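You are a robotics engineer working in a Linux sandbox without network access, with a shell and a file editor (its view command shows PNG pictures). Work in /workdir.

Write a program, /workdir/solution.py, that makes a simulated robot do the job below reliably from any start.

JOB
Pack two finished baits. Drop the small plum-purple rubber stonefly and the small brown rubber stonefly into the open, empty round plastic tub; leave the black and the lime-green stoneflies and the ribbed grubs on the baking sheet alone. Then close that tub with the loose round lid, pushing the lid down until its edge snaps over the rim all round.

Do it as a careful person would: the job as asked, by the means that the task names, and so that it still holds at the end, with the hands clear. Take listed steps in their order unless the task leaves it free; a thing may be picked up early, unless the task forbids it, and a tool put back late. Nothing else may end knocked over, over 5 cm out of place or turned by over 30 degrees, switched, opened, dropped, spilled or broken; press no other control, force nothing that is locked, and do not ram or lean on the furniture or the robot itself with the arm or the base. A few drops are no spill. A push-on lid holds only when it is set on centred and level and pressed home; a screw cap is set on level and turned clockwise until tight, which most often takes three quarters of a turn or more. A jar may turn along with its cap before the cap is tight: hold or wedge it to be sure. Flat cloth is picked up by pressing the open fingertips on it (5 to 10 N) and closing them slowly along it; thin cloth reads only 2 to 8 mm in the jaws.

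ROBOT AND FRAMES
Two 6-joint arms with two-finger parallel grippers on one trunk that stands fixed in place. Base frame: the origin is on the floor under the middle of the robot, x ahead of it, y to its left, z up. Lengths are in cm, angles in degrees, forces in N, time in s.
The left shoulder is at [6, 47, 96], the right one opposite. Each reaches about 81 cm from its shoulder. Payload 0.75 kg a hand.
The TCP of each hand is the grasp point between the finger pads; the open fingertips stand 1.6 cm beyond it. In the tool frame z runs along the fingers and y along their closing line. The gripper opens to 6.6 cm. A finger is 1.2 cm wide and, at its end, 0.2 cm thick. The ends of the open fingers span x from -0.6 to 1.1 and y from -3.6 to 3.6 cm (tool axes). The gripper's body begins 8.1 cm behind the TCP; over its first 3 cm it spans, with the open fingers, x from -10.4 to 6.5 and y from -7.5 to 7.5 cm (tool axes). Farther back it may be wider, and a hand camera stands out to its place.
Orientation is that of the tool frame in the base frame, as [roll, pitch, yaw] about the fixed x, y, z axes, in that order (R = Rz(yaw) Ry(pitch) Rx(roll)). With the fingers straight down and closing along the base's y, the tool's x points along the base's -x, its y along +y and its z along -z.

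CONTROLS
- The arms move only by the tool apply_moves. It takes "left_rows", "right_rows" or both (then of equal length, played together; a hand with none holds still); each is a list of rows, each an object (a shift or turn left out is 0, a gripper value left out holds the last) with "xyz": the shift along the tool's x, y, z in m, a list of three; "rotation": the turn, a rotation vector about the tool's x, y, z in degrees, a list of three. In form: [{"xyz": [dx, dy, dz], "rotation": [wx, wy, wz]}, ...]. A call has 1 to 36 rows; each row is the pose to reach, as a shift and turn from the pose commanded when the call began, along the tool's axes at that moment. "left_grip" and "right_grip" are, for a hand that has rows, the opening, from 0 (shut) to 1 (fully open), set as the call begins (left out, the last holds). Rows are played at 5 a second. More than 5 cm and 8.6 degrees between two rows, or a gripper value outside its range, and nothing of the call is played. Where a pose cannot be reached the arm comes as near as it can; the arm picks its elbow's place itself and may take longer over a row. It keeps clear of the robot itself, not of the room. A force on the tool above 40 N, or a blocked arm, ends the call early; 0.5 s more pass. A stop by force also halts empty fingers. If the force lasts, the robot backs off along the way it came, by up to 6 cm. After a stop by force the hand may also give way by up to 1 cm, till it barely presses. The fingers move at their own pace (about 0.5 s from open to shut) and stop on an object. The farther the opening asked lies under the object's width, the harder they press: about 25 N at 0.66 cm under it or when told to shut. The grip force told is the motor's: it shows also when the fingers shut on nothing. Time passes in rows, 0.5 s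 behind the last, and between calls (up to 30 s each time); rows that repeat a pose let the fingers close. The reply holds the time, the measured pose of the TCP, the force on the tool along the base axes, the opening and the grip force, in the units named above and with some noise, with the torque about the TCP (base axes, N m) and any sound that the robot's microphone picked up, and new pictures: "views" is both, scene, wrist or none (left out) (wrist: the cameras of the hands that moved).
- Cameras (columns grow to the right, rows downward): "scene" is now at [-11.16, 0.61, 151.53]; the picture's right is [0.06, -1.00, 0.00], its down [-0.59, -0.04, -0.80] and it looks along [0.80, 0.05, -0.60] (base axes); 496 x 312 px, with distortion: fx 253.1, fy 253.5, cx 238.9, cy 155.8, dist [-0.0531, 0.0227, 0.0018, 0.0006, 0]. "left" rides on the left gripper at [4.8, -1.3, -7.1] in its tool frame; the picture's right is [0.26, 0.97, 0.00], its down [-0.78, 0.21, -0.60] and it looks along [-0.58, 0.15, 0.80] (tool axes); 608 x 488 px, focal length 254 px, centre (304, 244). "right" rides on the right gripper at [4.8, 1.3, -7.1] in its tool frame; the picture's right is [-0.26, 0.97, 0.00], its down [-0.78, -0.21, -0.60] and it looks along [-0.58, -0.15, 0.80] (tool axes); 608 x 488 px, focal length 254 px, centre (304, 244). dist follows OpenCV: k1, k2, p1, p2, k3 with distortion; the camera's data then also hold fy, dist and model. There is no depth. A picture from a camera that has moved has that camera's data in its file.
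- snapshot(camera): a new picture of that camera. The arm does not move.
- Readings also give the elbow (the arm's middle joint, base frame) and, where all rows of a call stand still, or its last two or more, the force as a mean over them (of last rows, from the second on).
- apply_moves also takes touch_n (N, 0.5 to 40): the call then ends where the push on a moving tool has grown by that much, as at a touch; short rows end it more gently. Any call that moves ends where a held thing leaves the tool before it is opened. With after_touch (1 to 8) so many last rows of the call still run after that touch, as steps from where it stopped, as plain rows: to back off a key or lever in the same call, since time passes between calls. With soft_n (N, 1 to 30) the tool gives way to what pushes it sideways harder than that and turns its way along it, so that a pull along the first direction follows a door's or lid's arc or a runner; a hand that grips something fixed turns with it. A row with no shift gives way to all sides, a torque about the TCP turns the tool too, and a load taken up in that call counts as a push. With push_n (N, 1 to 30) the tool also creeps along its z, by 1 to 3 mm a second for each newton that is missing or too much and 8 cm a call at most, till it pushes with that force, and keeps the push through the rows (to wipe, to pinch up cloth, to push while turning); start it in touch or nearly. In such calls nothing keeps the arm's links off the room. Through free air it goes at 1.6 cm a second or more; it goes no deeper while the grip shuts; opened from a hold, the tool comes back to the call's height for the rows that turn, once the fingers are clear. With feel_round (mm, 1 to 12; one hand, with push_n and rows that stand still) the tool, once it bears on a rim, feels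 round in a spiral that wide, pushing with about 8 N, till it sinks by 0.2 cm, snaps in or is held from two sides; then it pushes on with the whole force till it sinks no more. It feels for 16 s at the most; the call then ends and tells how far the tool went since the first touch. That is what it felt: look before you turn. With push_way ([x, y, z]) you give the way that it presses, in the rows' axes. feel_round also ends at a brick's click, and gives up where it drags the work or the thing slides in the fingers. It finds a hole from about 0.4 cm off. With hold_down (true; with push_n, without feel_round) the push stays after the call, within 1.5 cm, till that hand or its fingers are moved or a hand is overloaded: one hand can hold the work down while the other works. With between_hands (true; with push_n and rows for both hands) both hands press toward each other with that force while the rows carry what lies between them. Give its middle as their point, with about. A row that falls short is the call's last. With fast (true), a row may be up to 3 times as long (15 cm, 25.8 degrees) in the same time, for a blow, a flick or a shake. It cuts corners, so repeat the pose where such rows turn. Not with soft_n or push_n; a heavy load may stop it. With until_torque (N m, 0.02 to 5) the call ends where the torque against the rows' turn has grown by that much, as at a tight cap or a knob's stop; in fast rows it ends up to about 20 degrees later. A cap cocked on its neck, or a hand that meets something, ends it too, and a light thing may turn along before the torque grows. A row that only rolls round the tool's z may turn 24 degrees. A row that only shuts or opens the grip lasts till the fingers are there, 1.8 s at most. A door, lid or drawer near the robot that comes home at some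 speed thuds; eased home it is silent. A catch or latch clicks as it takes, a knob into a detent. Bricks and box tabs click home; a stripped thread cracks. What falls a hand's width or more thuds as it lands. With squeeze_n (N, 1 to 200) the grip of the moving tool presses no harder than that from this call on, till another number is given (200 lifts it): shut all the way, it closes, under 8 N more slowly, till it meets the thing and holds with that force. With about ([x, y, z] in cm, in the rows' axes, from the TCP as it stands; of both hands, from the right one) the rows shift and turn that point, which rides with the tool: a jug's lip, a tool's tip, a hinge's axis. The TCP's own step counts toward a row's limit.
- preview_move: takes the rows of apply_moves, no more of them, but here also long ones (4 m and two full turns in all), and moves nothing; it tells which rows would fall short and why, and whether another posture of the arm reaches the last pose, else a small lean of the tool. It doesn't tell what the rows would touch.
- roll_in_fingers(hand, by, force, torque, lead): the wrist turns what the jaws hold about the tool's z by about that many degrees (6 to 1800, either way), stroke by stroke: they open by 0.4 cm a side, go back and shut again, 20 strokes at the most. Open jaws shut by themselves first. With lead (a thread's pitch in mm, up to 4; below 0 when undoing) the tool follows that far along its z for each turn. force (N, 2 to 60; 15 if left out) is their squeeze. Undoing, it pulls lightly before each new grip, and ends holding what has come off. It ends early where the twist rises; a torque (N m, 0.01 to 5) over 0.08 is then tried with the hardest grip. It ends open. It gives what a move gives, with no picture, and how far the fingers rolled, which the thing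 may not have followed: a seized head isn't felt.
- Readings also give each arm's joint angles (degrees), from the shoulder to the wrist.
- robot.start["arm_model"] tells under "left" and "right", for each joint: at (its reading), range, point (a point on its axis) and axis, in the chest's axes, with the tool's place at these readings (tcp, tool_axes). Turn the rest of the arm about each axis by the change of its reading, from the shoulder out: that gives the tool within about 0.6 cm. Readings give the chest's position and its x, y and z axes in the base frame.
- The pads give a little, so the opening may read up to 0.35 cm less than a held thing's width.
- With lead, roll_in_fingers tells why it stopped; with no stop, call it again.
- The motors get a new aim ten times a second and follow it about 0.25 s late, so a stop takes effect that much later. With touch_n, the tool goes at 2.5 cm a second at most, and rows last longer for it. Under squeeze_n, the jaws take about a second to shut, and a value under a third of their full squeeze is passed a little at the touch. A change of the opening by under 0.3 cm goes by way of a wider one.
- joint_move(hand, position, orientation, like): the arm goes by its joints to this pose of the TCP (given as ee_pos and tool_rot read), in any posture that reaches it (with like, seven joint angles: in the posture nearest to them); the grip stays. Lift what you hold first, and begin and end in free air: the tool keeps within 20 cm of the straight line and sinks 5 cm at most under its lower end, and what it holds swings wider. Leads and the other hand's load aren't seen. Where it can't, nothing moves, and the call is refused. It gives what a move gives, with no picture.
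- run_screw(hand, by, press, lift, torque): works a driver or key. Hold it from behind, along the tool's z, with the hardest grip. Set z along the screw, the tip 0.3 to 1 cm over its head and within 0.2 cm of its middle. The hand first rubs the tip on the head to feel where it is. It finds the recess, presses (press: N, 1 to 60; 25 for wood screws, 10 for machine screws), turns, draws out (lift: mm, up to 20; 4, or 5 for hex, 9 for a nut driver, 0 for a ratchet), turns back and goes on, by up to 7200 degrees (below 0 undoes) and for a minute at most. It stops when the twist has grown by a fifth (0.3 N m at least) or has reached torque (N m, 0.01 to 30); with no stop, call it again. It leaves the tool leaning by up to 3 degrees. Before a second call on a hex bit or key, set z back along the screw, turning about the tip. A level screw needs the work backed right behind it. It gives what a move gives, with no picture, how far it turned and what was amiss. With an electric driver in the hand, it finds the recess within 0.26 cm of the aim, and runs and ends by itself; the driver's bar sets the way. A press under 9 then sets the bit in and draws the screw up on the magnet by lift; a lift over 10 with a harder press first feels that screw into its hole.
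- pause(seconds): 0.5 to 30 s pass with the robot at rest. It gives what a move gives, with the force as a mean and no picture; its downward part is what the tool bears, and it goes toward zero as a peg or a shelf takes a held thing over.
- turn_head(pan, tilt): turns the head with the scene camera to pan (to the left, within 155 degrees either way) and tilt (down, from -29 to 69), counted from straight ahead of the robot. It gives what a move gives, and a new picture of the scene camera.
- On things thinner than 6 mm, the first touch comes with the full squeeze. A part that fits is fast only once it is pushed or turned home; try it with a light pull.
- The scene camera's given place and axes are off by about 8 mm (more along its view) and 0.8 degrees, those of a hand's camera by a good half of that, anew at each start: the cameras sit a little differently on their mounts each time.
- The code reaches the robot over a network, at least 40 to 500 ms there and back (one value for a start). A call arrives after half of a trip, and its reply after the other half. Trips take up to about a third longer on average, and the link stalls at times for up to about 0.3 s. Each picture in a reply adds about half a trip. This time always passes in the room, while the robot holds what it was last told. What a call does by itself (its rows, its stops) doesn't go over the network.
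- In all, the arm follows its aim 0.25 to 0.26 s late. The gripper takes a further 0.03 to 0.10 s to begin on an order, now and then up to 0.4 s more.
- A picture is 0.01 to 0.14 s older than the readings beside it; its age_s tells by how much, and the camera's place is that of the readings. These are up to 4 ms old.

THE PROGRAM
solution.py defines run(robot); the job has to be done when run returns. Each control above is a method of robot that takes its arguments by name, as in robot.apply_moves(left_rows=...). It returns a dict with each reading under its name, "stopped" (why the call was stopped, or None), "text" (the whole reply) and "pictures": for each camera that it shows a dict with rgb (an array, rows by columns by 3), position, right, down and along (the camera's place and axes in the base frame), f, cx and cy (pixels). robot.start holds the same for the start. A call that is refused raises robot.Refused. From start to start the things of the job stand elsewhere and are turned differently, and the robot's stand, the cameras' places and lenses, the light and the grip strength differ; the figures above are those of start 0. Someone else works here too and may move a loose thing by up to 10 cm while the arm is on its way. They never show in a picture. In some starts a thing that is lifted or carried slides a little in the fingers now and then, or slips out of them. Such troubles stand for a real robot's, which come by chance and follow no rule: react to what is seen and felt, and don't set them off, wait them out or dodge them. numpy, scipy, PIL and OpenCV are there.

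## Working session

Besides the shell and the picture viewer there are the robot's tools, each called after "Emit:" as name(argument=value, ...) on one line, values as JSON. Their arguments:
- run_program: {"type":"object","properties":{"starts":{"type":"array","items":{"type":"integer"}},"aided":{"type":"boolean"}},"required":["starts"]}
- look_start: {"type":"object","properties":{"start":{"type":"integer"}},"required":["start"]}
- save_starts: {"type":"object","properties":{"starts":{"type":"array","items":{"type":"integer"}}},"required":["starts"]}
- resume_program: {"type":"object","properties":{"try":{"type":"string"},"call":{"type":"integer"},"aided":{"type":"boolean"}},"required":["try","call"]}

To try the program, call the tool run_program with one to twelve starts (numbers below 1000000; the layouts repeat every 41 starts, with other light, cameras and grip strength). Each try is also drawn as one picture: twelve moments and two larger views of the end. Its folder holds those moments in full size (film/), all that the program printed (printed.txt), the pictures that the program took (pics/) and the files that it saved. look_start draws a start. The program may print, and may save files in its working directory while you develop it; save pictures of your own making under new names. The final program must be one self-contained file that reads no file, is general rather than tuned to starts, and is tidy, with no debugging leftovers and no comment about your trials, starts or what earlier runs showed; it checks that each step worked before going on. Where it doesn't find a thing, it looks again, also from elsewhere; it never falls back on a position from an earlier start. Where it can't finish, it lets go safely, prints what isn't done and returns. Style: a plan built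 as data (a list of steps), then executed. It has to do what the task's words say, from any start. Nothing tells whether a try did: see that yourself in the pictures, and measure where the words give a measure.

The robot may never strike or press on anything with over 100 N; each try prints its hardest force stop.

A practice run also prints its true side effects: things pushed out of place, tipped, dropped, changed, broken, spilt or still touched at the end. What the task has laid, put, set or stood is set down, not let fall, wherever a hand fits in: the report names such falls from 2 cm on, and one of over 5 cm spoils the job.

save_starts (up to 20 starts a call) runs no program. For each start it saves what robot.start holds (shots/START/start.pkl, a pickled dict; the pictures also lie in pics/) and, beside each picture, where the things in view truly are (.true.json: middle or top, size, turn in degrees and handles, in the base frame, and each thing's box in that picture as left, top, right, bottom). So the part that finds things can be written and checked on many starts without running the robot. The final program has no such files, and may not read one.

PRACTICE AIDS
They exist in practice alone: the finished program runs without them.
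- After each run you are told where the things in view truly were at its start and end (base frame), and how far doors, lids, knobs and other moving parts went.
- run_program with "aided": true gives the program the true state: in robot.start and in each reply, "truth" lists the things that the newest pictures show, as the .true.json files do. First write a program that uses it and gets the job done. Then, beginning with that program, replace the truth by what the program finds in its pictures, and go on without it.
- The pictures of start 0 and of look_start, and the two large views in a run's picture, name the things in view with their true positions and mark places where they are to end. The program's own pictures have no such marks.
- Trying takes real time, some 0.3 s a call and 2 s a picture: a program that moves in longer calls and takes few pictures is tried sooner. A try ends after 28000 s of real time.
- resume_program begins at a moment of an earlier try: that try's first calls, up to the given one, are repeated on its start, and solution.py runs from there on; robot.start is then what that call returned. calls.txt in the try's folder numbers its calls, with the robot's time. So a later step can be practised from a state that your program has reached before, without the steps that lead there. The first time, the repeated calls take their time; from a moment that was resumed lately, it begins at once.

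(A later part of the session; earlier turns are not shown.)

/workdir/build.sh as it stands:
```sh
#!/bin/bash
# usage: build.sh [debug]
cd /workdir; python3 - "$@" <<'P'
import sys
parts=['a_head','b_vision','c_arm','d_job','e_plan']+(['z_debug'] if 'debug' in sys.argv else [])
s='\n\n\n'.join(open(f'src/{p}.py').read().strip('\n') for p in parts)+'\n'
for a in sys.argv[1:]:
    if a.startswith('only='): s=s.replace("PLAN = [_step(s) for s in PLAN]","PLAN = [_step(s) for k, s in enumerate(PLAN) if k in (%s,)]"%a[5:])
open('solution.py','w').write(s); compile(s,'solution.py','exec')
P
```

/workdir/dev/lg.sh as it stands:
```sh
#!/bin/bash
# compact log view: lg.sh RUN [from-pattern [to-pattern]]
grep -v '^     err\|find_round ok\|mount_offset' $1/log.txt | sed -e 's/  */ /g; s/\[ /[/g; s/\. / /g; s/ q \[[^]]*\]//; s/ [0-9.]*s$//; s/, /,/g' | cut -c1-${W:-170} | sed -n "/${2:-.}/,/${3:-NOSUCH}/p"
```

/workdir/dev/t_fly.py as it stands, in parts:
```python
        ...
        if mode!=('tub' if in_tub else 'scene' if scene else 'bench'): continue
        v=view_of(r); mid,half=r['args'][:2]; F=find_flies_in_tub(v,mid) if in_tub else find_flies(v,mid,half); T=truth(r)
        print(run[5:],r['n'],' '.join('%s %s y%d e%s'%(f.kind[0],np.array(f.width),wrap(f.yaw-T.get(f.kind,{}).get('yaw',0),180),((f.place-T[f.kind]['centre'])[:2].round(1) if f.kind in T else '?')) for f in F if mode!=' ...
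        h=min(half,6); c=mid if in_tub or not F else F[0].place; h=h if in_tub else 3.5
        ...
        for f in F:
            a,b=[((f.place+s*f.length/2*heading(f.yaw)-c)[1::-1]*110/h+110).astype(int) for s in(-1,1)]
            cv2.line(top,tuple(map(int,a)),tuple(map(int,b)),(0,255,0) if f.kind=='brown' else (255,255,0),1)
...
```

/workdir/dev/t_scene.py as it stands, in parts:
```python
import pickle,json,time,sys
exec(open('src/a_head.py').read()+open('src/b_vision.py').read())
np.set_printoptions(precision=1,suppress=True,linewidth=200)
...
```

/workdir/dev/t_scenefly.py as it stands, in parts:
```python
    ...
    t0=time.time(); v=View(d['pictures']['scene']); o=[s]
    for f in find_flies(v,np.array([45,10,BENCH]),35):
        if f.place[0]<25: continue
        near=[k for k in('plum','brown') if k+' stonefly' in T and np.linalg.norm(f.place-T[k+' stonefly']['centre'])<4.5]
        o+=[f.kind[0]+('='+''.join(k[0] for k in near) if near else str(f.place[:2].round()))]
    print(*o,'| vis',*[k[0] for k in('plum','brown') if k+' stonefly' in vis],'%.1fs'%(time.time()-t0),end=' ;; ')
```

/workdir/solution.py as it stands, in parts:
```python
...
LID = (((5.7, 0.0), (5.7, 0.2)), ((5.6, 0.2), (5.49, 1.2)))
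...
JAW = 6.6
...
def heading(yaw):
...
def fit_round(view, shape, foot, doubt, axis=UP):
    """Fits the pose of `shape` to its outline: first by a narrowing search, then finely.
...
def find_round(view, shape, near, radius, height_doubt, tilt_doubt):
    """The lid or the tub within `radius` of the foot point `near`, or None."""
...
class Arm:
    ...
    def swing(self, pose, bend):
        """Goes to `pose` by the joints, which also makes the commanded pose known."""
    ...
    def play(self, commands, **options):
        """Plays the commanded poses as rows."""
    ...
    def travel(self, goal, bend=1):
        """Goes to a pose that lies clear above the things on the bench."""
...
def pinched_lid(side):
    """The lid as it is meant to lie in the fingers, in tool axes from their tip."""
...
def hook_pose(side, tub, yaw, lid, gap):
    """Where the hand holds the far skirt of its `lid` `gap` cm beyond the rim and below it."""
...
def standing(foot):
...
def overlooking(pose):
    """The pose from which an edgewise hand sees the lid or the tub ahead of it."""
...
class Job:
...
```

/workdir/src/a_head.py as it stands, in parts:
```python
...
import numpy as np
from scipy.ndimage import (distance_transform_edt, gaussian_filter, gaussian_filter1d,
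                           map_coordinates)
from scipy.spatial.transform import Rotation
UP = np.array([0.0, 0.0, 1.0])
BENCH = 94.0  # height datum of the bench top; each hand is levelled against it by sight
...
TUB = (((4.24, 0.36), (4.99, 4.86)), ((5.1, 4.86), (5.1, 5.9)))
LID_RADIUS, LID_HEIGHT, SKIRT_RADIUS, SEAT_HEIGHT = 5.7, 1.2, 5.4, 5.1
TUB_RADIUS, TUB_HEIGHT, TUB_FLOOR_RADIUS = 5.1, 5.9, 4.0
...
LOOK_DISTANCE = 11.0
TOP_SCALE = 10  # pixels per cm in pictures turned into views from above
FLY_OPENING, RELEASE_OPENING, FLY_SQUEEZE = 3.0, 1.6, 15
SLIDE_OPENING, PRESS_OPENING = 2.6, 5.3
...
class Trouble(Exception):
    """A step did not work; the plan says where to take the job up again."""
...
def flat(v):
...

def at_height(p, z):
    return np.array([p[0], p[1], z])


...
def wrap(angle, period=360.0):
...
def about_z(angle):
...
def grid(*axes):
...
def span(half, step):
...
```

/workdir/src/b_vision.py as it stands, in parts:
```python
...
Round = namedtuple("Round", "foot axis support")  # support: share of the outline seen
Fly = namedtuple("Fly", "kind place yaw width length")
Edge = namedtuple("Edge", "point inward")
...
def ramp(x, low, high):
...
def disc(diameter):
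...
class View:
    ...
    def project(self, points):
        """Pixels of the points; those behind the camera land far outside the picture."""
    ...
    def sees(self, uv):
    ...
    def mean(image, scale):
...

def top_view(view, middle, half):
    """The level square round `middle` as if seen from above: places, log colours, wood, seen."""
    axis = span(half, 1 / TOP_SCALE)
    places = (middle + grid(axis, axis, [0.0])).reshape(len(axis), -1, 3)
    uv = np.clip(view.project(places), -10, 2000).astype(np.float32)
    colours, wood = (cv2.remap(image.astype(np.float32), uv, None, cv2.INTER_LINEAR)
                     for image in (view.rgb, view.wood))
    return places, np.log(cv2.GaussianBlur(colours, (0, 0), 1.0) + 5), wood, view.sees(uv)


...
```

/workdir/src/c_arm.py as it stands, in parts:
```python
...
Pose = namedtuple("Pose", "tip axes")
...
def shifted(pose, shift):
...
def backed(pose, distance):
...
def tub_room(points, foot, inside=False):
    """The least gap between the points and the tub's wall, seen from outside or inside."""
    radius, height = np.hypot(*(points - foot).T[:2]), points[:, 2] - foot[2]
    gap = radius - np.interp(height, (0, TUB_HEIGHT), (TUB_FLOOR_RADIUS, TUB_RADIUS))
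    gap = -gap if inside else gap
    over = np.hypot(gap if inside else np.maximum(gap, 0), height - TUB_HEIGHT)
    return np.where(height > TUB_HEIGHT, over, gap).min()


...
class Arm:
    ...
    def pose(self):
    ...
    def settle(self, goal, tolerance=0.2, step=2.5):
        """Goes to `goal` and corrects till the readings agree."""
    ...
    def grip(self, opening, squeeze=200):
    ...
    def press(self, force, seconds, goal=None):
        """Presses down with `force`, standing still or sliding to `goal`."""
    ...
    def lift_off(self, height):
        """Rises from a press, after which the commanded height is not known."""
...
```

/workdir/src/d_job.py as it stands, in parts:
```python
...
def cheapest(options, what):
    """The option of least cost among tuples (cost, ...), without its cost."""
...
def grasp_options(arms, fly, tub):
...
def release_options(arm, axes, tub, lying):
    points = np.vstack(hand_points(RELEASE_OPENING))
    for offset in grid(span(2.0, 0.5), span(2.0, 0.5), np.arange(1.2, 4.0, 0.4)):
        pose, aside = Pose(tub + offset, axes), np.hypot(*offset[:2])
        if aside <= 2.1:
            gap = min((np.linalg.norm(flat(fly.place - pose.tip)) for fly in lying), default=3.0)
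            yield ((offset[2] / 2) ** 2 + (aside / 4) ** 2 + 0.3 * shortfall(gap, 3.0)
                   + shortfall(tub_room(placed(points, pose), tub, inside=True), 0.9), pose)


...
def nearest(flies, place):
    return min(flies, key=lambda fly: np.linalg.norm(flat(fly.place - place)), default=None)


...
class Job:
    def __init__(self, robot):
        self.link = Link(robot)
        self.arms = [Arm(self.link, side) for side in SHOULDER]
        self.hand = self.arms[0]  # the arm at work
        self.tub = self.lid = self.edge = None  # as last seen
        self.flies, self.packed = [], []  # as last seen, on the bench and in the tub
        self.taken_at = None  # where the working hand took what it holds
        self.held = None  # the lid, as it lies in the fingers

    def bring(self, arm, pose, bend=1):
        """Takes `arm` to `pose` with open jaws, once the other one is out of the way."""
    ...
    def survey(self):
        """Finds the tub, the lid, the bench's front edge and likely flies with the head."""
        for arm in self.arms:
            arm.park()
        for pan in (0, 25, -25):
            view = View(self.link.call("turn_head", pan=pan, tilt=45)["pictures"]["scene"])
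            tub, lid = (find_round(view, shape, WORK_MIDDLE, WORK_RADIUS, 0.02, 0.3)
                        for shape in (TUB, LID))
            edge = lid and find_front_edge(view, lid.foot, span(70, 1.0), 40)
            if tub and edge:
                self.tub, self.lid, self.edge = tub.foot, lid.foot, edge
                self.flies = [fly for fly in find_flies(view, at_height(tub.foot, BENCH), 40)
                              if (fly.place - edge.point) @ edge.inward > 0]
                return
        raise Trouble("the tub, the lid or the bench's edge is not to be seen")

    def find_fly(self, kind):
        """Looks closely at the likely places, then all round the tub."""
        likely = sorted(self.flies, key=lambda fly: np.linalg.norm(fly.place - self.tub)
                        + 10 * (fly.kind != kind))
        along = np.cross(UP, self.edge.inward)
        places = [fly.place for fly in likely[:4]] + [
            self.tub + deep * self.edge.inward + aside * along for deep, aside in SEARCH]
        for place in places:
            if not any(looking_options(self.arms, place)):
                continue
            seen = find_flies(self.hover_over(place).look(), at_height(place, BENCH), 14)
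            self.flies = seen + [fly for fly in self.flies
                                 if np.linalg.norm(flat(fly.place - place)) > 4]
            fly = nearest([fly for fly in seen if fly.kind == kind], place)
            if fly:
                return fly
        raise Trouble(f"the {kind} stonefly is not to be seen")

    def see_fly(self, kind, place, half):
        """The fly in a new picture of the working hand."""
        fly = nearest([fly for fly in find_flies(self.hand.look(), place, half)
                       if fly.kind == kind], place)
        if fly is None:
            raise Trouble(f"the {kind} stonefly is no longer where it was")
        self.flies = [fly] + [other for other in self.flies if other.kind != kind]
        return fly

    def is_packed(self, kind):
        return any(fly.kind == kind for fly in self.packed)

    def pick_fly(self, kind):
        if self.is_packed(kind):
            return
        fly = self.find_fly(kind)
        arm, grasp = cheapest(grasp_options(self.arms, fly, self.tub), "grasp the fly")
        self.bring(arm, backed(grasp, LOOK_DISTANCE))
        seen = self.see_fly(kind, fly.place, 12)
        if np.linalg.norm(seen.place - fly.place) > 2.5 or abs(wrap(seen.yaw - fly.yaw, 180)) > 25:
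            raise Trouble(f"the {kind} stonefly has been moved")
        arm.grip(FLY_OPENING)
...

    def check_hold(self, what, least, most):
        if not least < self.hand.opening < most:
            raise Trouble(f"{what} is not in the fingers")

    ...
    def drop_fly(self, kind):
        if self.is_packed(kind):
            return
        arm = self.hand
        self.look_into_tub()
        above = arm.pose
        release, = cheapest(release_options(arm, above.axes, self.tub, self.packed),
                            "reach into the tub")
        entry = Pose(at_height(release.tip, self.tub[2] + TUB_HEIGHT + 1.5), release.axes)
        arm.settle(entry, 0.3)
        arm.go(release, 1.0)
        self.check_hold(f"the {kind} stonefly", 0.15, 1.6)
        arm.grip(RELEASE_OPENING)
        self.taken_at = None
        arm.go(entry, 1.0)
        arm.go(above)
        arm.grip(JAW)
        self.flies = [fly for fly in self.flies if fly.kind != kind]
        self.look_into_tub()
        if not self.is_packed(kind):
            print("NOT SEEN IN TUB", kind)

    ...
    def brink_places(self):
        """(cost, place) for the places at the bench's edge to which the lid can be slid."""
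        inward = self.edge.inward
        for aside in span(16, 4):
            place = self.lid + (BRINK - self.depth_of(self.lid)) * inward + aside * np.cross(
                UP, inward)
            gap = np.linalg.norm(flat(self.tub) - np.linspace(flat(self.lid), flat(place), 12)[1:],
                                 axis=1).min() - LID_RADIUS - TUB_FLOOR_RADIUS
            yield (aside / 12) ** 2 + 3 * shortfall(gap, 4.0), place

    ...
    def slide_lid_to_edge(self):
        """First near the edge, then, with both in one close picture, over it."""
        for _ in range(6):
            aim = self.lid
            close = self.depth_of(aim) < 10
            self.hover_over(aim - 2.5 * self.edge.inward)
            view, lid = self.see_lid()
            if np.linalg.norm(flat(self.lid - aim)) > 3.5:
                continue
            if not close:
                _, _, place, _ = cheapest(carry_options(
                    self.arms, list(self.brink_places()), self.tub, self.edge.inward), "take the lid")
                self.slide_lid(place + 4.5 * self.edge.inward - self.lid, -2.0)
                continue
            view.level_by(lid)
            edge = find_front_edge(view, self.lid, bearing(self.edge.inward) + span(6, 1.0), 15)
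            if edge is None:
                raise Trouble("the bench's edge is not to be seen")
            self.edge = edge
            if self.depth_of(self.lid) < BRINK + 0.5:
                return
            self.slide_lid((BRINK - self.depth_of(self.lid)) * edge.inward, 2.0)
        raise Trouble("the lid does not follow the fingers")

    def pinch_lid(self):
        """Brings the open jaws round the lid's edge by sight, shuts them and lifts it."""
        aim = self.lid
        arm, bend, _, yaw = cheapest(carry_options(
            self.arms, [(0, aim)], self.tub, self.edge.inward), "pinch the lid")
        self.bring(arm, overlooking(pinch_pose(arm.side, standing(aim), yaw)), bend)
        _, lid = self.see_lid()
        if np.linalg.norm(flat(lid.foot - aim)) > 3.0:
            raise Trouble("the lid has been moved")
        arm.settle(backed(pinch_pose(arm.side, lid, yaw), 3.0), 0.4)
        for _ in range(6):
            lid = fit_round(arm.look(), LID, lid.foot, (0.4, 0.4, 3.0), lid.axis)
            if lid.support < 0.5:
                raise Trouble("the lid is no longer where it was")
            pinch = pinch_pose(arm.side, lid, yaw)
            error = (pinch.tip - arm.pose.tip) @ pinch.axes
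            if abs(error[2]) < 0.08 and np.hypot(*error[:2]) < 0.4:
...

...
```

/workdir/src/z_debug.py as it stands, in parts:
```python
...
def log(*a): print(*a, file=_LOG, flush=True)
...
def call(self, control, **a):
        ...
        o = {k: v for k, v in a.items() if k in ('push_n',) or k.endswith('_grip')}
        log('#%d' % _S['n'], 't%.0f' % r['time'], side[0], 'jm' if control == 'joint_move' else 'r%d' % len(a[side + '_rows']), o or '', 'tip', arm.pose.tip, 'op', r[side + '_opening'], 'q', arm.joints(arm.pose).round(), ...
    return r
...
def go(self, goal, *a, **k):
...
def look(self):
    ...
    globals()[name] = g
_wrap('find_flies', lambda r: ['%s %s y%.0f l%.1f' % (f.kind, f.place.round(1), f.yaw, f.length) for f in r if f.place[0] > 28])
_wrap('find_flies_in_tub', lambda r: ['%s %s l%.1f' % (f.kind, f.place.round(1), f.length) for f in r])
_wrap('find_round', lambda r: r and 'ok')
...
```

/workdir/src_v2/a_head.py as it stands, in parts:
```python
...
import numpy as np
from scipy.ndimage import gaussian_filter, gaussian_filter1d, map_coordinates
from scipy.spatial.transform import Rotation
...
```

```bash
cd /workdir && python3 - <<'E'
p='src/b_vision.py'; s=open(p).read()
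old=s[s.index('def top_view'):]
new='''def top_view(view, middle, half, scale):
    """The level square round `middle` as if seen from above: places, log colours, wood, seen."""
    axis = span(half, 1 / scale)
    places = (middle + grid(axis, axis, [0.0])).reshape(len(axis), -1, 3)
    uv = np.clip(view.project(places), -10, 2000).astype(np.float32)
    colours, wood = (cv2.remap(image.astype(np.float32), uv, None, cv2.INTER_LINEAR)
                     for image in (view.rgb, view.wood))
    return places, np.log(cv2.GaussianBlur(colours, (0, 0), scale / 10) + 5), wood, view.sees(uv)


def match_oval(image, yaw, scale):
    """How like a fly's oval along `yaw` the image is at each place, and how strongly so."""
    axis = np.arange(-int(2.4 * scale), int(2.4 * scale) + 1) / scale
    along, across = (grid(axis, axis) @ about_z(yaw)[:2, :2]).T.reshape(2, len(axis), -1)
    window = ramp(np.hypot(along / 2.4, across / 1.5), 1.0, 0.8)
    window /= window.sum()
    oval = ramp(np.hypot(along / 1.5, across / 0.55), 1.3, 0.6)
    oval -= (window * oval).sum()
    oval_spread, joint = (window * oval ** 2).sum(), cv2.filter2D(image, -1, window * oval)
    spread = cv2.filter2D(image ** 2, -1, window) - cv2.filter2D(image, -1, window) ** 2
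    return joint / np.sqrt((abs(spread) + 1e-3) * oval_spread), joint / oval_spread


def find_flies(view, middle, half, least=0.5):
    """The stoneflies within `half` of `middle`: dark, grainy ovals with wood all round."""
    scale, yaws = min(10, 150 / half), np.arange(0, 180, 10)
    places, top, wood, seen = top_view(view, middle + 0.4 * UP, half + 2, scale)
    dark = np.log(0.9 * view.wood_value) - top[..., :2].mean(2)
    detail = dark - cv2.GaussianBlur(dark, (0, 0), scale / 5)
    likeness, depth = np.stack([match_oval(dark * seen, yaw, scale) for yaw in yaws], 1)
    scores = likeness * ramp(depth, 0.05, 0.35)
    best, flies = scores.max(0) * seen, []
    for row, column in np.argwhere((best > least) & (best == cv2.dilate(best, disc(3 * scale)))):
        place = at_height(places[row, column], middle[2])
        away = np.hypot(*(places - place).transpose(2, 0, 1)[:2])
        core, ring = seen & (away < 0.5), seen & (abs(away - 1.7) < 0.3)
        score = best[row, column] * ramp(detail[seen & (away < 1)].std(), 0.005, 0.045)
        if score > least and seen[away < 2].mean() > 0.7 and wood[ring].mean() > 0.8:
            red, green, blue = np.median(top[ring], axis=0) - top[core].mean(0)
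            kind = "plum" if green - (red + blue) / 2 > 0.22 * green else "brown"
            flies.append(Fly(kind, place, yaws[scores[:, row, column].argmax()], score))
    return flies


def find_flies_in_tub(view, foot):
    """The places of the stoneflies in the tub by kind, by how they differ from its floor."""
    places, top, _, seen = top_view(view, foot + 0.7 * UP, TUB_FLOOR_RADIUS, 10)
    floor = seen & (np.hypot(*(places - foot).transpose(2, 0, 1)[:2]) < TUB_FLOOR_RADIUS - 0.2)
    if not floor.any():
        return {}
    red, green, blue = (top[floor] - np.median(top[floor], axis=0)).T
    patches = {"plum": (red - green > 0.3) & (blue > green - 0.05),
               "brown": (green - blue > 0.13) & (green < -0.1)}
    return {kind: places[floor][patch].mean(0) for kind, patch in patches.items()
            if patch.sum() > 30}
'''
s=s.replace(old,new).replace('"kind place yaw width length"','"kind place yaw score"')
open(p,'w').write(s)
p='src/a_head.py'; s=open(p).read()
s=s.replace("from scipy.ndimage import (distance_transform_edt, gaussian_filter, gaussian_filter1d,\n                           map_coordinates)","from scipy.ndimage import gaussian_filter, gaussian_filter1d, map_coordinates")
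s=s.replace("TOP_SCALE = 10  # pixels per cm in pictures turned into views from above\n","")
open(p,'w').write(s)
p='src/z_debug.py'; s=open(p).read()
s=s.replace("lambda r: ['%s %s l%.1f' % (f.kind, f.place.round(1), f.length) for f in r])","lambda r: {k: str(p.round(1)) for k, p in r.items()})")
s=s.replace("y%.0f l%.1f' % (f.kind, f.place.round(1), f.yaw, f.length)","y%.0f s%.2f' % (f.kind, f.place[:2].round(1), f.yaw, f.score)")
open(p,'w').write(s)
p='dev/t_fly.py'; s=open(p).read()
s=s.replace("'%s %s y%d e%s'%(f.kind[0],np.array(f.width),","'%s %.2f y%d e%s'%(f.kind[0],f.score,").replace("s*f.length/2","s*1.2")
s=s.replace("F=find_flies_in_tub(v,mid) if","F=[Fly(k,p,0,1) for k,p in find_flies_in_tub(v,mid).items()] if")
open(p,'w').write(s)
p='dev/t_scenefly.py'; s=open(p).read()
s=s.replace("BENCH]),35)","BENCH]),40,0.2)").replace("o+=[f.kind[0]+(","o+=[f.kind[0]+'%d'%(f.score*100)+(").replace("'| vis',*[k[0] for k in('plum','brown') if k+' stonefly' in vis],","").replace("if f.place[0]<25: continue","if f.place[0]<25 and s: continue").replace(",end=' ;; '","")
open(p,'w').write(s)
E
time python3 dev/t_fly.py bench runs/011_start1 runs/022_start2 runs/022_start7 | sed 's/  */ /g'; python3 dev/t_scenefly.py | sed 's/  */ /g; s/\.\]/]/g; s/\. / /g'
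```

```text
011_start1 7 b 0.85 y-2 e[-0.2 -0.9] p 0.86 y-4 e[-0.7 -0.3] | T p b
011_start1 9 b 0.85 y-2 e[-0.3 -1. ] p 0.84 y-4 e[-0.8 -0.3] | T p b
011_start1 14 b 0.82 y8 e[-0.3 -0.8] p 0.70 y6 e[-0.3 -0.2] | T p
011_start1 18 b 0.74 y8 e[-0.4 -0.9] p 0.54 y6 e[-0.2 -0.5] | T p
011_start1 35 b 0.86 y-2 e[-0.4 -0.8] b 0.71 y-62 e[15.6 15. ] | T b
011_start1 37 b 0.86 y-2 e[-0.5 -1.1] | T b
011_start1 40 b 0.86 y8 e[-0.3 -0.7] | T b
011_start1 43 b 0.78 y8 e[-0.2 -0.5] | T b
022_start2 10 b 0.85 y3 e[-0.9 -1.3] p 0.82 y3 e[-0.4 -0.5] | T p b
022_start2 12 b 0.86 y3 e[-0.7 -1.5] p 0.83 y-7 e[-0.5 -1. ] | T p b
022_start2 15 b 0.81 y3 e[-0.5 -0.9] | T b
022_start2 18 b 0.65 y-7 e[-0.4 -0.1] | T b
022_start2 24 b 0.58 y-7 e[-0.6 -1.1] | T b
022_start2 30 b 0.80 y3 e[-0.4 -0.7] | T b
022_start2 46 b 0.81 y-2 e[-0.8 -1. ] p 0.82 y3 e[-0.1 -0.5] | T p b
022_start2 48 b 0.81 y-2 e[-0.7 -1. ] p 0.79 y3 e[-0.2 -0.6] | T p b
022_start2 51 b 0.82 y8 e[-0.7 -0.6] | T b
022_start2 54 b 0.75 y8 e[-0.6 -0.3] | T b
022_start7 11 p 0.80 y1 e[ 0.2 -0.8] b 0.88 y3 e[ 0.3 -0. ] | T p b
022_start7 13 p 0.81 y1 e[ 0.6 -0.5] b 0.88 y3 e[0.6 0.2] b 0.72 y43 e[14.3 -9.4] b 0.70 y43 e[14.3 -6.1] b 0.52 y43 e[14.3 -0.5] | T p b
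022_start7 16 b 0.73 y55 e[-11.2 -7.9] | T 
022_start7 28 p 0.81 y1 e[ 0.1 -0.9] b 0.81 y-5 e[ 0.2 -0.3] | T p
022_start7 30 b 0.74 y5 e[-0.2 -0.1] | T b
022_start7 33 b 0.70 y15 e[-0.5 -0.1] | T b
022_start7 36 b 0.71 y-5 e[-0.6 -0.3] | T b
022_start7 42 b 0.78 y-5 e[-0.7 -0.3] | T b
022_start7 59 p 0.82 y1 e[ 0. -0.9] b 0.64 y22 e[-0.6 -0.2] | T p
022_start7 61 b 0.77 y2 e[ 0.5 -0.3] | T b
022_start7 63 b 0.77 y2 e[ 0.5 -0.3] | T b
022_start7 66 b 0.78 y2 e[ 0.2 -0.1] | T b
022_start7 69 b 0.78 y2 e[-0.8 0.1] | T b
022_start7 75 b 0.56 y2 e[-2.6 0.8] b 0.71 y2 e[-0.2 -0. ] | T b
0 b27[18 8] p53[22 11] b26[24 8] p60[24 13] b70[26 5] b29[26 8] b36[28 10] b69[28 5] b38[30 13] b35[34 -5] b47=b b45=b b56[ 37 -20] b50[37 31] b87=b b51[38 21] b43[41 23] b25[43 -7] b35[43 26] b21[ 46 -10] b61[48 27] b41[49 31] b24[ 49 -13] b67=p b23[ 53 -25] b69[ 53 -21] b71[ 54 -21] b75[ 57 -22] b26[58 40] p30[ 60 -30] b29[61 43] b26[64 46] b29[67 50] b29[69 51] 1.8s
1 b31[25 15] b26[25 21] b25[25 36] b90=b p91=p b34[68 -5] b75[ 68 -13] b55[70 -5] b75[ 70 -13] b75[72 -6] b27[ 73 -13] b79[76 -5] b39[ 77 -14] b34[78 -6] b47[ 78 -13] b71[ 80 -13] b80[82 -6] b85[86 -6] 1.7s
2 b67[ 27 -14] b29[28 0] b82=b p89=p b46[ 71 -16] b51[74 -9] b47[ 75 -15] b41[ 77 -17] b40[78 -9] b58[ 78 -16] 1.6s
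3 b72=b p53=p b20[66 -5] b50[ 66 -11] b32[68 -4] b35[ 69 -12] b32[70 -5] b30[ 70 -11] b35[ 72 -12] b29[76 -5] b24[ 82 -11] 1.6s
4 b76=b b53[48 15] b30[ 67 -11] b30[68 -5] b21[ 78 -13] 1.5s
5 b35[ 25 -10] b28[25 -3] b33[25 0] b22[25 5] p88=p b62=b b70[ 72 -17] b58[ 73 -10] b65[76 -9] b39[ 76 -16] b20[ 80 -17] 1.6s
6 b88=b b92=p b75[ 67 -13] b24[ 69 -13] b36[70 -6] b83[ 71 -12] b31[74 -5] b77[ 75 -12] b44[ 78 -13] 1.6s
7 b78[ 28 -13] p54[28 -3] b74[ 28 -26] b34[29 10] b76[ 32 -29] b21[34 11] p85=p b75=b b63[ 61 -30] 1.1s
8 b23[ 28 -32] b24[29 -6] b67[ 29 -19] b64[ 33 -21] b83=b b68=p p50=p b38[ 82 -17] 1.4s
9 b63[ 26 -13] p21[28 5] b65[ 28 -14] b23[ 30 -26] b35[30 -8] b28[30 -5] b71=b b63[58 28] b58[ 74 -17] b35[76 -9] b42[78 -9] b37[ 78 -17] b22[80 -9] b22[ 81 -17] b34[82 -9] b53[ 82 -16] b30[86 -9] 1.5s
10 b23[26 6] b25[28 6] b91=b p90=p b46[ 74 -30] b56[ 76 -30] b81[ 81 -30] b57[ 85 -31] 1.4s
11 b33[ 25 -16] b87=b p82=p b72[ 68 -12] b60[69 -5] b53[71 -5] b87[ 72 -11] b41[73 -5] b46[ 74 -13] b22[76 -5] b78[ 76 -12] b21[ 80 -13] b66[ 84 -13] 1.5s
12 b23[ 26 -22] b35[ 26 -18] b29[26 -3] b40[26 1] b55[26 5] b26[26 9] p88=p b80=b b63[56 35] b30[ 71 -13] b72[ 73 -13] b23[75 -6] b74[79 -5] b86[ 84 -13] 1.7s
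13 p89=p b86=b b71[ 66 -24] b33[ 68 -25] b69[ 70 -24] b23[ 78 -25] b38[ 80 -25] 1.5s
14 b86=b p86=p b74[ 64 -13] b76[66 -6] b80[ 66 -14] b76[68 -7] b73[ 68 -14] b68[ 70 -13] b74[72 -7] b43[73 -6] b69[ 74 -13] b76[ 76 -13] b79[79 -7] 1.9s
15 b52[ 26 -15] b37[ 28 -15] b51=b b59=pb 1.5s
16 b45[27 -6] b22[30 -6] p58=p 1.4s
17 b61=b b53=p b32[ 68 -15] b21[70 -8] b41[ 70 -15] b37[72 -8] b53[ 74 -15] b37[76 -8] b39[80 -9] 1.6s
18 b71[ 25 -22] p26[28 -3] b78[ 29 -24] b20[30 10] p88=p b56[54 16] b62[ 55 -11] 1.7s
19 b56[ 25 -11] b22[ 27 -23] b24[ 27 -18] b27[ 27 -13] b42[27 -6] b40[27 -0] b37[27 4] b37[27 9] b28[27 15] p90=p b88=b b80[ 73 -14] b79[75 -7] b72[ 75 -14] b83[77 -7] b70[ 77 -15] b78[ 80 -15] b79[81 -6] b72[ 82 -15] b80[83 -7] b72[ 84 -15] 1.7s
20 b30[ 26 -15] b38[26 -5] b50[26 1] b53[26 6] b28[26 19] p88=p b86=b b80[71 -5] b82[ 71 -12] b69[ 73 -11] b76[75 -5] b81[ 76 -12] b75[77 -5] b72[79 -5] b79[ 80 -12] b71[ 82 -12] b58[83 -5] b45[86 -5] 1.6s
21 b83=b 1.5s
22 b20[ 26 -13] b33[26 -2] b37[26 1] b36[26 5] b25[26 9] b86=b p49=p b64[70 -8] b29[72 -1] b82[72 -9] b46[74 -8] b46[76 -1] b79[77 -9] b42[78 -1] b35[79 -7] b36[80 -0] b28[81 -8] b28[82 -2] b24[85 -2] b45[85 -9] b23[87 -2] 1.5s
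23 p89=p b56=b b56[ 53 -23] 1.5s
24 b76[ 26 -29] b21[27 -9] b45[27 2] p36[27 6] b30[ 27 -25] b39[ 27 -15] p88=p b86=b b73[ 72 -32] b80[ 74 -32] b80[ 76 -32] b80[ 78 -32] b65[ 82 -32] 1.4s
25 b89=b p90=p b41[66 -3] b77[ 66 -12] b78[68 -5] b58[ 69 -12] b76[ 70 -12] b79[ 73 -12] b71[74 -5] b41[ 74 -11] b80[ 78 -12] b39[ 80 -11] b55[ 82 -12] 1.5s
26 b72[ 25 -23] b69[ 28 -25] b22[ 30 -10] b55=b p89=p b64[ 53 -12] b65[53 14] 1.8s
27 b67[ 26 -14] b68[ 28 -14] p84=p b30[ 76 -16] 1.2s
28 b20[ 26 -13] b28[26 -0] b23[26 6] p20[26 9] b23[26 13] b90=p b60[ 52 -27] 1.4s
29 b70[ 26 -13] b69=b p56=p b30[73 -9] b34[ 73 -16] b22[75 -9] b44[ 76 -17] b26[ 77 -10] b33[ 77 -16] b39[ 80 -17] b23[81 -9] b22[ 86 -18] 1.5s
real	0m17.959s
user	0m16.902s
sys	0m1.011s
```

```bash
cd /workdir && python3 - <<'E'
p='src/b_vision.py'; s=open(p).read()
s=s.replace("best, flies = scores.max(0) * seen, []","best, flies = scores.max(0) * (seen & (flat_distance(places, middle) < half)), []")
s=s.replace("away = np.hypot(*(places - place).transpose(2, 0, 1)[:2])","away = flat_distance(places, place)")
s=s.replace("(np.hypot(*(places - foot).transpose(2, 0, 1)[:2]) < TUB_FLOOR_RADIUS - 0.2)","(flat_distance(places, foot) < TUB_FLOOR_RADIUS - 0.2)")
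s=s.replace("def find_flies(view, middle, half, least=0.5):","def find_flies(view, middle, half, least=0.6):")
open(p,'w').write(s)
p='src/a_head.py'; s=open(p).read()
s=s.replace('''def at_height(''','''def flat_distance(a, b):
    return np.linalg.norm((a - b)[..., :2], axis=-1)


def at_height(''')
open(p,'w').write(s)
p='src/c_arm.py'; s=open(p).read()
s=s.replace("radius, height = np.hypot(*(points - foot).T[:2]), points[:, 2] - foot[2]","radius, height = flat_distance(points, foot), points[:, 2] - foot[2]")
open(p,'w').write(s)
p='src/d_job.py'; s=open(p).read()
s=s.replace("gap = min((np.linalg.norm(flat(fly.place - pose.tip)) for fly in lying), default=3.0)","gap = min((flat_distance(place, pose.tip) for place in lying), default=3.0)")
s=s.replace("key=lambda fly: np.linalg.norm(flat(fly.place - place))","key=lambda fly: flat_distance(fly.place, place)")
s=s.replace("self.flies, self.packed = [], []","self.flies, self.packed = [], {}")
s=s.replace("find_flies(view, at_height(tub.foot, BENCH), 40)","find_flies(view, at_height(tub.foot, BENCH), 40, 0.45)")
s=s.replace('''        likely = sorted(self.flies, key=lambda fly: np.linalg.norm(fly.place - self.tub)
                        + 10 * (fly.kind != kind))''','''        likely = sorted(self.flies, key=lambda fly: flat_distance(fly.place, self.tub) / 50
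                        - fly.score + 0.3 * (fly.kind != kind))''')
s=s.replace('''            self.flies = seen + [fly for fly in self.flies
                                 if np.linalg.norm(flat(fly.place - place)) > 4]''','''            self.flies = seen + [fly for fly in self.flies if flat_distance(fly.place, place) > 4]''')
s=s.replace('''    def is_packed(self, kind):
        return any(fly.kind == kind for fly in self.packed)

''','').replace("if self.is_packed(kind):","if kind in self.packed:").replace("if not self.is_packed(kind):\n            print(\"NOT SEEN IN TUB\", kind)","if kind not in self.packed:\n            raise Trouble(f\"the {kind} stonefly is not to be seen in the tub\")")
s=s.replace("above.axes, self.tub, self.packed),","above.axes, self.tub, self.packed.values()),")
old=s[s.index('    def see_fly(self'):s.index('    def check_hold')]
new='''    def see_fly_again(self, fly):
        """The fly in a new picture of the working hand."""
        seen = nearest([other for other in find_flies(self.hand.look(), fly.place, 3.0, 0.5)
                        if other.kind == fly.kind], fly.place)
        if seen is None or abs(wrap(seen.yaw - fly.yaw, 180)) > 30:
            raise Trouble(f"the {fly.kind} stonefly is no longer where it was")
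        return seen

    def pick_fly(self, kind):
        """Sets the fingertips on the bench on both sides of the fly, shuts them and lifts it."""
        if kind in self.packed:
            return
        fly = self.find_fly(kind)
        arm, grasp = cheapest(grasp_options(self.arms, fly, self.tub), "grasp the fly")
        self.bring(arm, backed(grasp, LOOK_DISTANCE))
        fly = self.see_fly_again(fly)
        arm.grip(FLY_OPENING)
        arm.settle(Pose(fly.place + 3.0 * UP, grasp.axes), 0.4)
        fly = self.see_fly_again(fly)
        arm.settle(Pose(fly.place + 1.2 * UP, grasp.axes), 0.3)
        arm.press(6, 2.4)
        arm.grip(0.0, FLY_SQUEEZE)
        self.taken_at = shifted(arm.pose, 0.5 * UP)
        arm.lift_off(2.0)
        arm.go(backed(grasp, LOOK_DISTANCE))
        self.check_hold(f"the {kind} stonefly", 0.15, 1.6)

'''
s=s.replace(old,new)
s=s.replace("np.linalg.norm(flat(self.lid - aim)) > 3.5","flat_distance(self.lid, aim) > 3.5").replace("np.linalg.norm(flat(lid.foot - aim)) > 3.0","flat_distance(lid.foot, aim) > 3.0")
s=s.replace('''            gap = np.linalg.norm(flat(self.tub) - np.linspace(flat(self.lid), flat(place), 12)[1:],
                                 axis=1).min() - LID_RADIUS - TUB_FLOOR_RADIUS''','''            gap = (flat_distance(np.linspace(self.lid, place, 12)[1:], self.tub).min()
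                   - LID_RADIUS - TUB_FLOOR_RADIUS)''')
open(p,'w').write(s)
p='src/z_debug.py'; s=open(p).read()
s=s.replace("'op', r[side + '_opening'],","'op', r[side + '_opening'], r[side + '_force'] if 'push_n' in a else '',")
open(p,'w').write(s)
E
sed -n '/^#145 /,/^#162 /p' runs/022_start2/log.txt | cut -c1-140 | sed -e 's/  */ /g'
```

```text
#145 t248 l r2 {'left_grip': 0.8030303030303031} tip [ 42.15 10.73 108.94] op 5.28 q [-45. 30. 38. 0. 102. 0.]
#146 t250 l r7 tip [ 42.63 7.1 101.87] op 5.28 q [-48. 33. 47. 1. 90. -2.]
 err [ 0.07 -0.09 -0.02] [-0.2 -0.1 -0. ]
#147 t254 l r16 {'push_n': 15} tip [ 42.7 6.85 100.69] op 5.27 q [-48. 30. 54. 0. 83. -3.]
#148 t255 l r3 tip [ 42.51 7.12 100.84] op 5.28 q [-48. 32. 51. 0. 87. -3.]
#149 t256 l r2 tip [ 42.49 7.12 102.26] op 5.28 q [-48. 33. 46. 1. 92. -3.]
#150 t257 l r1 tip [ 42.54 7.13 102.74] op 5.28 q [-48. 34. 44. 1. 93. -3.]
#151 t258 l jm tip [ 42.58 7.08 102.42] op 5.28 q [-48. 34. 44. 1. 93. -3.]
#152 t262 l r19 tip [ 42.53 7.13 101.95] op 5.28 q [-48. 31. 50. 1. 89. 87.]
 err [-0.03 -0.06 0.05] [-0.1 -0.1 0.1]
#153 t266 l r16 {'push_n': 15} tip [ 42.42 7.2 101.02] op 5.23 q [-48. 27. 60. 1. 79. 87.] heard: snap
#154 t267 l r3 tip [ 42.1 7.46 101.05] op 5.3 q [-48. 28. 57. 1. 83. 87.]
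#155 t268 l r2 tip [ 42.17 7.44 103. ] op 5.3 q [-48. 29. 52. 1. 87. 87.]
#156 t269 l jm tip [ 42.17 7.37 102.72] op 5.3 q [-48. 29. 52. 1. 87. 87.]
!! TROUBLE the left arm can't reach there
#157 t271 l r5 tip [ 41.58 8.08 106.13] op 5.3 q [-48. 29. 45. 1. 95. 87.]
#158 t271 l jm tip [ 41.63 8.04 105.92] op 5.3 q [-48. 30. 45. 1. 95. 87.]
#159 t274 l r7 tip [ 37.74 12.48 111.9 ] op 5.3 q [-48. 18. 51. 1. 100. 87.]
 err [-0.05 0.13 -0.1 ] [0.1 0.2 0.1]
== press the lid home
#160 t278 l r18 tip [ 40.83 9.25 110.1 ] op 5.3 q [-47. 24. 46. 0. 95. -0.]
 err [ 0.2 -0.03 0.08] [-0.2 -0.2 0.2]
#161 t279 l r2 {'left_grip': 1.0} tip [ 40.84 9.25 110.1 ] op 6.62 q [-47. 24. 46. 0. 95. -0.]
#162 snapshot left pl[52.5, 27.0, 94.3] y27 tub[43.2, 8.0, 97.0] t0 br[43.5, 5.9, 94.7] y131 lid[43.2, 8.0, 99.6] t0
```

```bash
cd /workdir && cat > dev/x9.py <<'E'
def run(robot):
  try:
    job=Job(robot); A=job.hand=job.arms[0]; A.swing(A.pose,1); job.arms[1].parked=True
    c=np.array([42.56,7.19,99.4]); ax=A.pose.axes
    for force in (12,15,18,21,24):
        A.settle(Pose(c+2.5*UP,ax),0.3); A.press(force,3.0); A.play([A.command]*3); A.lift_off(2)
        if 'snap' in job.link.heard: break
    A.go(backed(A.pose,8)); A.grip(JAW); A.look()
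    # lift test: the lower finger under the skirt
    tub=standing(np.array([43.61,9.51,93.76])); yaw=-19; P=hook_pose('left',tub,yaw,pinched_lid('left'),0.1); h=heading(yaw)
    A.travel(overlooking(backed(P,3)),-1); v=A.look(); lid=find_round(v,LID,tub.foot+5*UP,4,1,4)
    P=Pose(lid.foot-7.0*h+2.0*UP,P.axes); A.settle(P); lid=fit_round(A.look(),LID,lid.foot,(0.7,0.7,3),lid.axis)
    P=Pose(lid.foot-4.45*h+2.3*UP,P.axes); A.settle(P,0.2,0.5); A.look()
    for k in range(4): A.go(shifted(A.pose,0.7*UP),0.3); A.look()
    A.go(P,0.3); A.look()
  except Exception: log(traceback.format_exc())
  finally: pickle.dump(_REC, open('rec.pkl', 'wb'))
E
./build.sh debug && cat dev/x9.py >> solution.py; sed -n '143,148p' runs/022_start2/calls.txt
```

```text
143 246.0 s apply_moves
144 246.1 s snapshot
145 247.7 s apply_moves
146 249.8 s apply_moves
147 253.6 s apply_moves
148 254.8 s apply_moves
```

Emit:
resume_program(try="022_start2", call=145, aided=true)

```text
start 2: the program ran to its end; ended at 257 s after 7 calls; force stops 0; side effects: none; picture: runs/023_start2/film.png
truly, at the start (base frame, cm): plum stonefly middle [52.5, 27.0, 94.3], turned 27.0 degrees; bait tub middle [43.7, 7.9, 97.0], turned 99.0 degrees; brown stonefly middle [42.5, 29.9, 94.3], turned -133.0 degrees; tool drawer middle [48.6, -37.4, 83.5], slid to 0.0 (shut 0.0, open 30.0); jug cap middle [66.9, 12.0, 101.2], turned -90.0 degrees; tub lid middle [47.0, -10.0, 94.6], turned -90.0 degrees; hook drawer middle [48.6, 5.4, 83.5], slid to 0.0 (shut 0.0, open 30.0); tub lid middle [67.9, 9.7, 99.9], turned -90.0 degrees
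truly, at the end (base frame, cm): plum stonefly middle [52.5, 27.0, 94.3], turned 27.0 degrees; bait tub middle [43.1, 7.9, 97.0], turned 98.0 degrees; brown stonefly middle [45.1, 29.5, 94.3], turned 83.0 degrees; tub lid middle [43.4, 7.9, 99.6], turned -88.0 degrees; hook drawer middle [48.6, 5.4, 83.5], slid to 0.0 (shut 0.0, open 30.0); jug cap middle [66.9, 12.0, 101.2], turned -90.0 degrees; tub lid middle [67.9, 9.7, 99.9], turned -90.0 degrees; plastisol puck middle [67.9, 9.7, 96.7], turned -90.0 degrees; bait tub middle [67.9, 9.7, 97.4], turned -90.0 degrees; amber grub middle [70.3, -8.8, 94.9]; olive grub middle [73.0, -9.6, 94.9], turned -88.0 degrees; baking sheet middle [77.0, 0.6, 95.2], turned -88.0 degrees; olive grub middle [75.0, -9.6, 94.9], turned -88.0 degrees; olive grub middle [71.6, -17.1, 94.9], turned -88.0 degrees; olive grub middle [77.0, -10.0, 94.9], turned -88.0 degrees; tool drawer middle [48.6, -37.4, 83.5], slid to 0.0 (shut 0.0, open 30.0)
truly, parts that move: tool drawer slides from 0 (shut) to 300 (open) mm: 0 at the start, 0 to 0 on the way, 0 at the end; hook drawer slides from 0 (shut) to 300 (open) mm: 0 at the start, 0 to 0 on the way, 0 at the end
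```

```bash
cd /workdir && dev/lg.sh runs/023_start2; cat runs/023_start2/calls.txt | tail -12
```

```text
#1 t247 l jm tip [42.28 10.66 108.69] op 5.28
#2 t249 l r7 tip [42.58 7.23 101.82] op 5.28
#3 t253 l r16 {'push_n': 12} tip [42.66 6.97 100.7 ] op 5.26 [13.9,-13.9,21.8]
#4 t254 l r3 tip [42.66 6.97 100.69] op 5.26
#5 t255 l r3 tip [42.47 7.3 101.14] op 5.27 heard: snap
#6 t256 l r2 tip [42.52 7.26 102.69] op 5.27
#7 t257 l jm tip [42.55 7.23 102.27] op 5.27
Traceback (most recent call last):
 File "solution.py",line 1273,in run
 A.go(backed(A.pose,8)); A.grip(JAW); A.look()
 ~~~~^^^^^^^^^^^^^^^^^^
 File "solution.py",line 1221,in go
 _go(self,goal,*a,**k); log(' err',self.pose.tip - goal.tip,turn_vector(self.pose.axes @ goal.axes.T).round(1))
 ~~~^^^^^^^^^^^^^^^^^^^^^
 File "solution.py",line 624,in go
 raise Trouble(f"the {self.side} arm can't reach there")
<run_path>.Trouble: the left arm can't reach there

141 238.9 s apply_moves
142 242.5 s joint_move
143 244.3 s apply_moves
144 244.4 s snapshot
145 246.2 s apply_moves
146 247.0 s joint_move
147 249.1 s apply_moves
148 252.9 s apply_moves
149 254.2 s apply_moves
150 255.4 s apply_moves
151 256.4 s apply_moves
152 257.2 s joint_move
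```

```bash
cd /workdir && cat > dev/x9.py <<'E'
def run(robot):
  try:
    job=Job(robot); A=job.hand=job.arms[0]; A.swing(A.pose,1); job.arms[1].parked=True
    c=np.array([42.56,7.19,99.4]); ax=A.pose.axes
    A.settle(Pose(c+2.5*UP,ax),0.3); A.look()
    for force in (4,8,12,16,20,24):
        A.press(force,3.0); A.look()
        if 'snap' in job.link.heard: break
    else:
        for d in ((0.3,0),(0,0.3),(-0.3,0),(0,-0.3)):
            A.play([shifted(A.command,np.r_[d,0])]*4,push_n=15,push_way=(-UP@ax).tolist()); A.look()
    A.lift_off(2); A.look()
    A.go(shifted(A.pose,8*UP-6*heading(-48))); A.grip(JAW); A.look()
    # lift test: the lower finger under the skirt
    tub=standing(np.array([43.61,9.51,93.76])); yaw=-19; P=hook_pose('left',tub,yaw,pinched_lid('left'),0.1); h=heading(yaw)
    A.travel(overlooking(backed(P,3)),-1); v=A.look(); lid=find_round(v,LID,tub.foot+5*UP,4,1,4)
    P=Pose(lid.foot-7.0*h+2.0*UP,P.axes); A.settle(P); lid=fit_round(A.look(),LID,lid.foot,(0.7,0.7,3),lid.axis)
    P=Pose(lid.foot-4.45*h+2.3*UP,P.axes); A.settle(P,0.2,0.5); A.look()
    for k in range(4): A.go(shifted(A.pose,0.7*UP),0.3); A.look()
    A.go(P,0.3); A.look()
  except Exception: log(traceback.format_exc())
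  finally: pickle.dump(_REC, open('rec.pkl', 'wb'))
E
./build.sh debug && cat dev/x9.py >> solution.py
```

```text
(no output)
```

Emit:
resume_program(try="022_start2", call=145, aided=true)

```text
start 2: the program ran to its end; ended at 270 s after 12 calls; force stops 1, the hardest at 40 N; side effects: tub/cap is still touched; picture: runs/024_start2/film.png
truly, at the start (base frame, cm): plum stonefly middle [52.5, 27.0, 94.3], turned 27.0 degrees; bait tub middle [43.7, 7.9, 97.0], turned 99.0 degrees; brown stonefly middle [42.5, 29.9, 94.3], turned -133.0 degrees; tool drawer middle [48.6, -37.4, 83.5], slid to 0.0 (shut 0.0, open 30.0); jug cap middle [66.9, 12.0, 101.2], turned -90.0 degrees; tub lid middle [47.0, -10.0, 94.6], turned -90.0 degrees; hook drawer middle [48.6, 5.4, 83.5], slid to 0.0 (shut 0.0, open 30.0); tub lid middle [67.9, 9.7, 99.9], turned -90.0 degrees
truly, at the end (base frame, cm): plum stonefly middle [52.5, 27.0, 94.3], turned 27.0 degrees; bait tub middle [43.4, 7.6, 97.0], turned 98.0 degrees; brown stonefly middle [45.1, 29.5, 94.3], turned 83.0 degrees; tub lid middle [43.6, 7.5, 99.6], turned -88.0 degrees; hook drawer middle [48.6, 5.4, 83.5], slid to 0.0 (shut 0.0, open 30.0); jug cap middle [66.9, 12.0, 101.2], turned -90.0 degrees; tub lid middle [67.9, 9.7, 99.9], turned -90.0 degrees; plastisol puck middle [67.9, 9.7, 96.7], turned -90.0 degrees; bait tub middle [67.9, 9.7, 97.4], turned -90.0 degrees; amber grub middle [70.3, -8.8, 94.9]; olive grub middle [73.0, -9.6, 94.9], turned -88.0 degrees; baking sheet middle [77.0, 0.6, 95.2], turned -88.0 degrees; olive grub middle [75.0, -9.6, 94.9], turned -88.0 degrees; olive grub middle [71.6, -17.1, 94.9], turned -88.0 degrees; olive grub middle [77.0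, -10.0, 94.9], turned -88.0 degrees; olive grub middle [73.5, -17.1, 94.9], turned -89.0 degrees
truly, parts that move: tool drawer slides from 0 (shut) to 300 (open) mm: 0 at the start, 0 to 0 on the way, 0 at the end; hook drawer slides from 0 (shut) to 300 (open) mm: 0 at the start, 0 to 0 on the way, 0 at the end
```

```bash
cd /workdir && dev/lg.sh runs/024_start2 | sed 's/pl\[[^]]*\] y-\?[0-9]* //; s/br\[[^]]*\] y-\?[0-9]* //'
```

```text
#1 t247 l jm tip [42.28 10.66 108.69] op 5.28
#2 t249 l r7 tip [42.58 7.23 101.82] op 5.28
#3 snapshot left tub[43.3,7.8,97.0] t0 lid[43.5,7.9,99.7] t0
#4 t253 l r16 {'push_n': 4} tip [42.61 7.03 100.72] op 5.28 [13.7,-15.9,19.6]
#5 snapshot left tub[43.3,7.8,97.0] t1 lid[43.5,7.8,99.7] t2
#6 t257 l r16 {'push_n': 8} tip [42.63 7 100.71] op 5.28 [-5.2,5.7,5.9]
#7 snapshot left tub[43.3,7.7,97.0] t1 lid[43.5,7.7,99.6] t2
#8 t261 l r16 {'push_n': 12} tip [42.66 6.93 100.67] op 5.25 [12.3,-13.5,26.4]
#9 snapshot left tub[43.3,7.7,97.0] t1 lid[43.6,7.6,99.6] t1
#10 t265 l r16 {'push_n': 16} tip [42.67 6.84 100.66] op 5.25 [13.6,-14.4,28.7]
#11 snapshot left tub[43.3,7.7,97.0] t1 lid[43.6,7.6,99.6] t1
#12 t270 l r16 {'push_n': 20} tip [42.72 6.82 100.76] op 5.29 [-4.7,5.8,-0.5] stopped in row 16 (left hand): the force on the tool passed its limit at 40 N (the readings 
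Traceback (most recent call last):
 File "solution.py",line 1272,in run
 A.press(force,3.0); A.look()
 ~~~~~~~^^^^^^^^^^^
 File "solution.py",line 656,in press
 self.play(commands + commands[-1:] * int(5 * seconds),push_n=force,
 ~~~~~~~~~^^^^^^^^^^^^^^^^^^^^^^^^^^^^^^^^^^^^^^^^^^^^^^^^^^^^^^^^^^^
 File "solution.py",line 603,in play
 raise Trouble(f"the {self.side} arm was stopped: {reply['stopped']}")
<run_path>.Trouble: the left arm was stopped: stopped in row 16 (left hand): the force on the tool passed its limit at 40 N (the readings are from after the stop); the co
```

```bash
cd /workdir && python3 - <<'E'
s=open('dev/x9.py').read()
a=s.index("    for force in (4,8"); b=s.index("    A.lift_off(2); A.look()")
s=s[:a]+'''    A.press(10,3.0); A.look()
    for k in range(10):
        A.play([shifted(A.command,-0.25*heading(-48))]*4,push_n=10,push_way=(-UP@ax).tolist()); A.look()
        if 'snap' in job.link.heard: break
'''+s[b:]
open('dev/x9.py','w').write(s)
E
./build.sh debug && cat dev/x9.py >> solution.py
```

```text
(no output)
```

Emit:
resume_program(try="022_start2", call=145, aided=true)

```text
start 2: the program ran to its end; ended at 303 s after 50 calls; force stops 0; side effects: none; picture: runs/025_start2/film.png
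truly, at the start (base frame, cm): plum stonefly middle [52.5, 27.0, 94.3], turned 27.0 degrees; bait tub middle [43.7, 7.9, 97.0], turned 99.0 degrees; brown stonefly middle [42.5, 29.9, 94.3], turned -133.0 degrees; tool drawer middle [48.6, -37.4, 83.5], slid to 0.0 (shut 0.0, open 30.0); jug cap middle [66.9, 12.0, 101.2], turned -90.0 degrees; tub lid middle [47.0, -10.0, 94.6], turned -90.0 degrees; hook drawer middle [48.6, 5.4, 83.5], slid to 0.0 (shut 0.0, open 30.0); tub lid middle [67.9, 9.7, 99.9], turned -90.0 degrees
truly, at the end (base frame, cm): plum stonefly middle [52.5, 27.0, 94.3], turned 27.0 degrees; bait tub middle [41.6, 9.5, 97.0], turned 98.0 degrees; brown stonefly middle [45.1, 29.5, 94.3], turned 83.0 degrees; tub lid middle [41.6, 9.8, 99.6], turned -90.0 degrees; hook drawer middle [48.6, 5.4, 83.5], slid to 0.0 (shut 0.0, open 30.0); jug cap middle [66.9, 12.0, 101.2], turned -90.0 degrees; tub lid middle [67.9, 9.7, 99.9], turned -90.0 degrees; plastisol puck middle [67.9, 9.7, 96.7], turned -90.0 degrees; bait tub middle [67.9, 9.7, 97.4], turned -90.0 degrees; tool drawer middle [48.6, -37.4, 83.5], slid to 0.0 (shut 0.0, open 30.0); amber grub middle [70.3, -8.8, 94.9]; baking sheet middle [77.0, 0.6, 95.2], turned -88.0 degrees; olive grub middle [73.0, -9.6, 94.9], turned -88.0 degrees
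truly, parts that move: tool drawer slides from 0 (shut) to 300 (open) mm: 0 at the start, 0 to 0 on the way, 0 at the end; hook drawer slides from 0 (shut) to 300 (open) mm: 0 at the start, 0 to 0 on the way, 0 at the end
```

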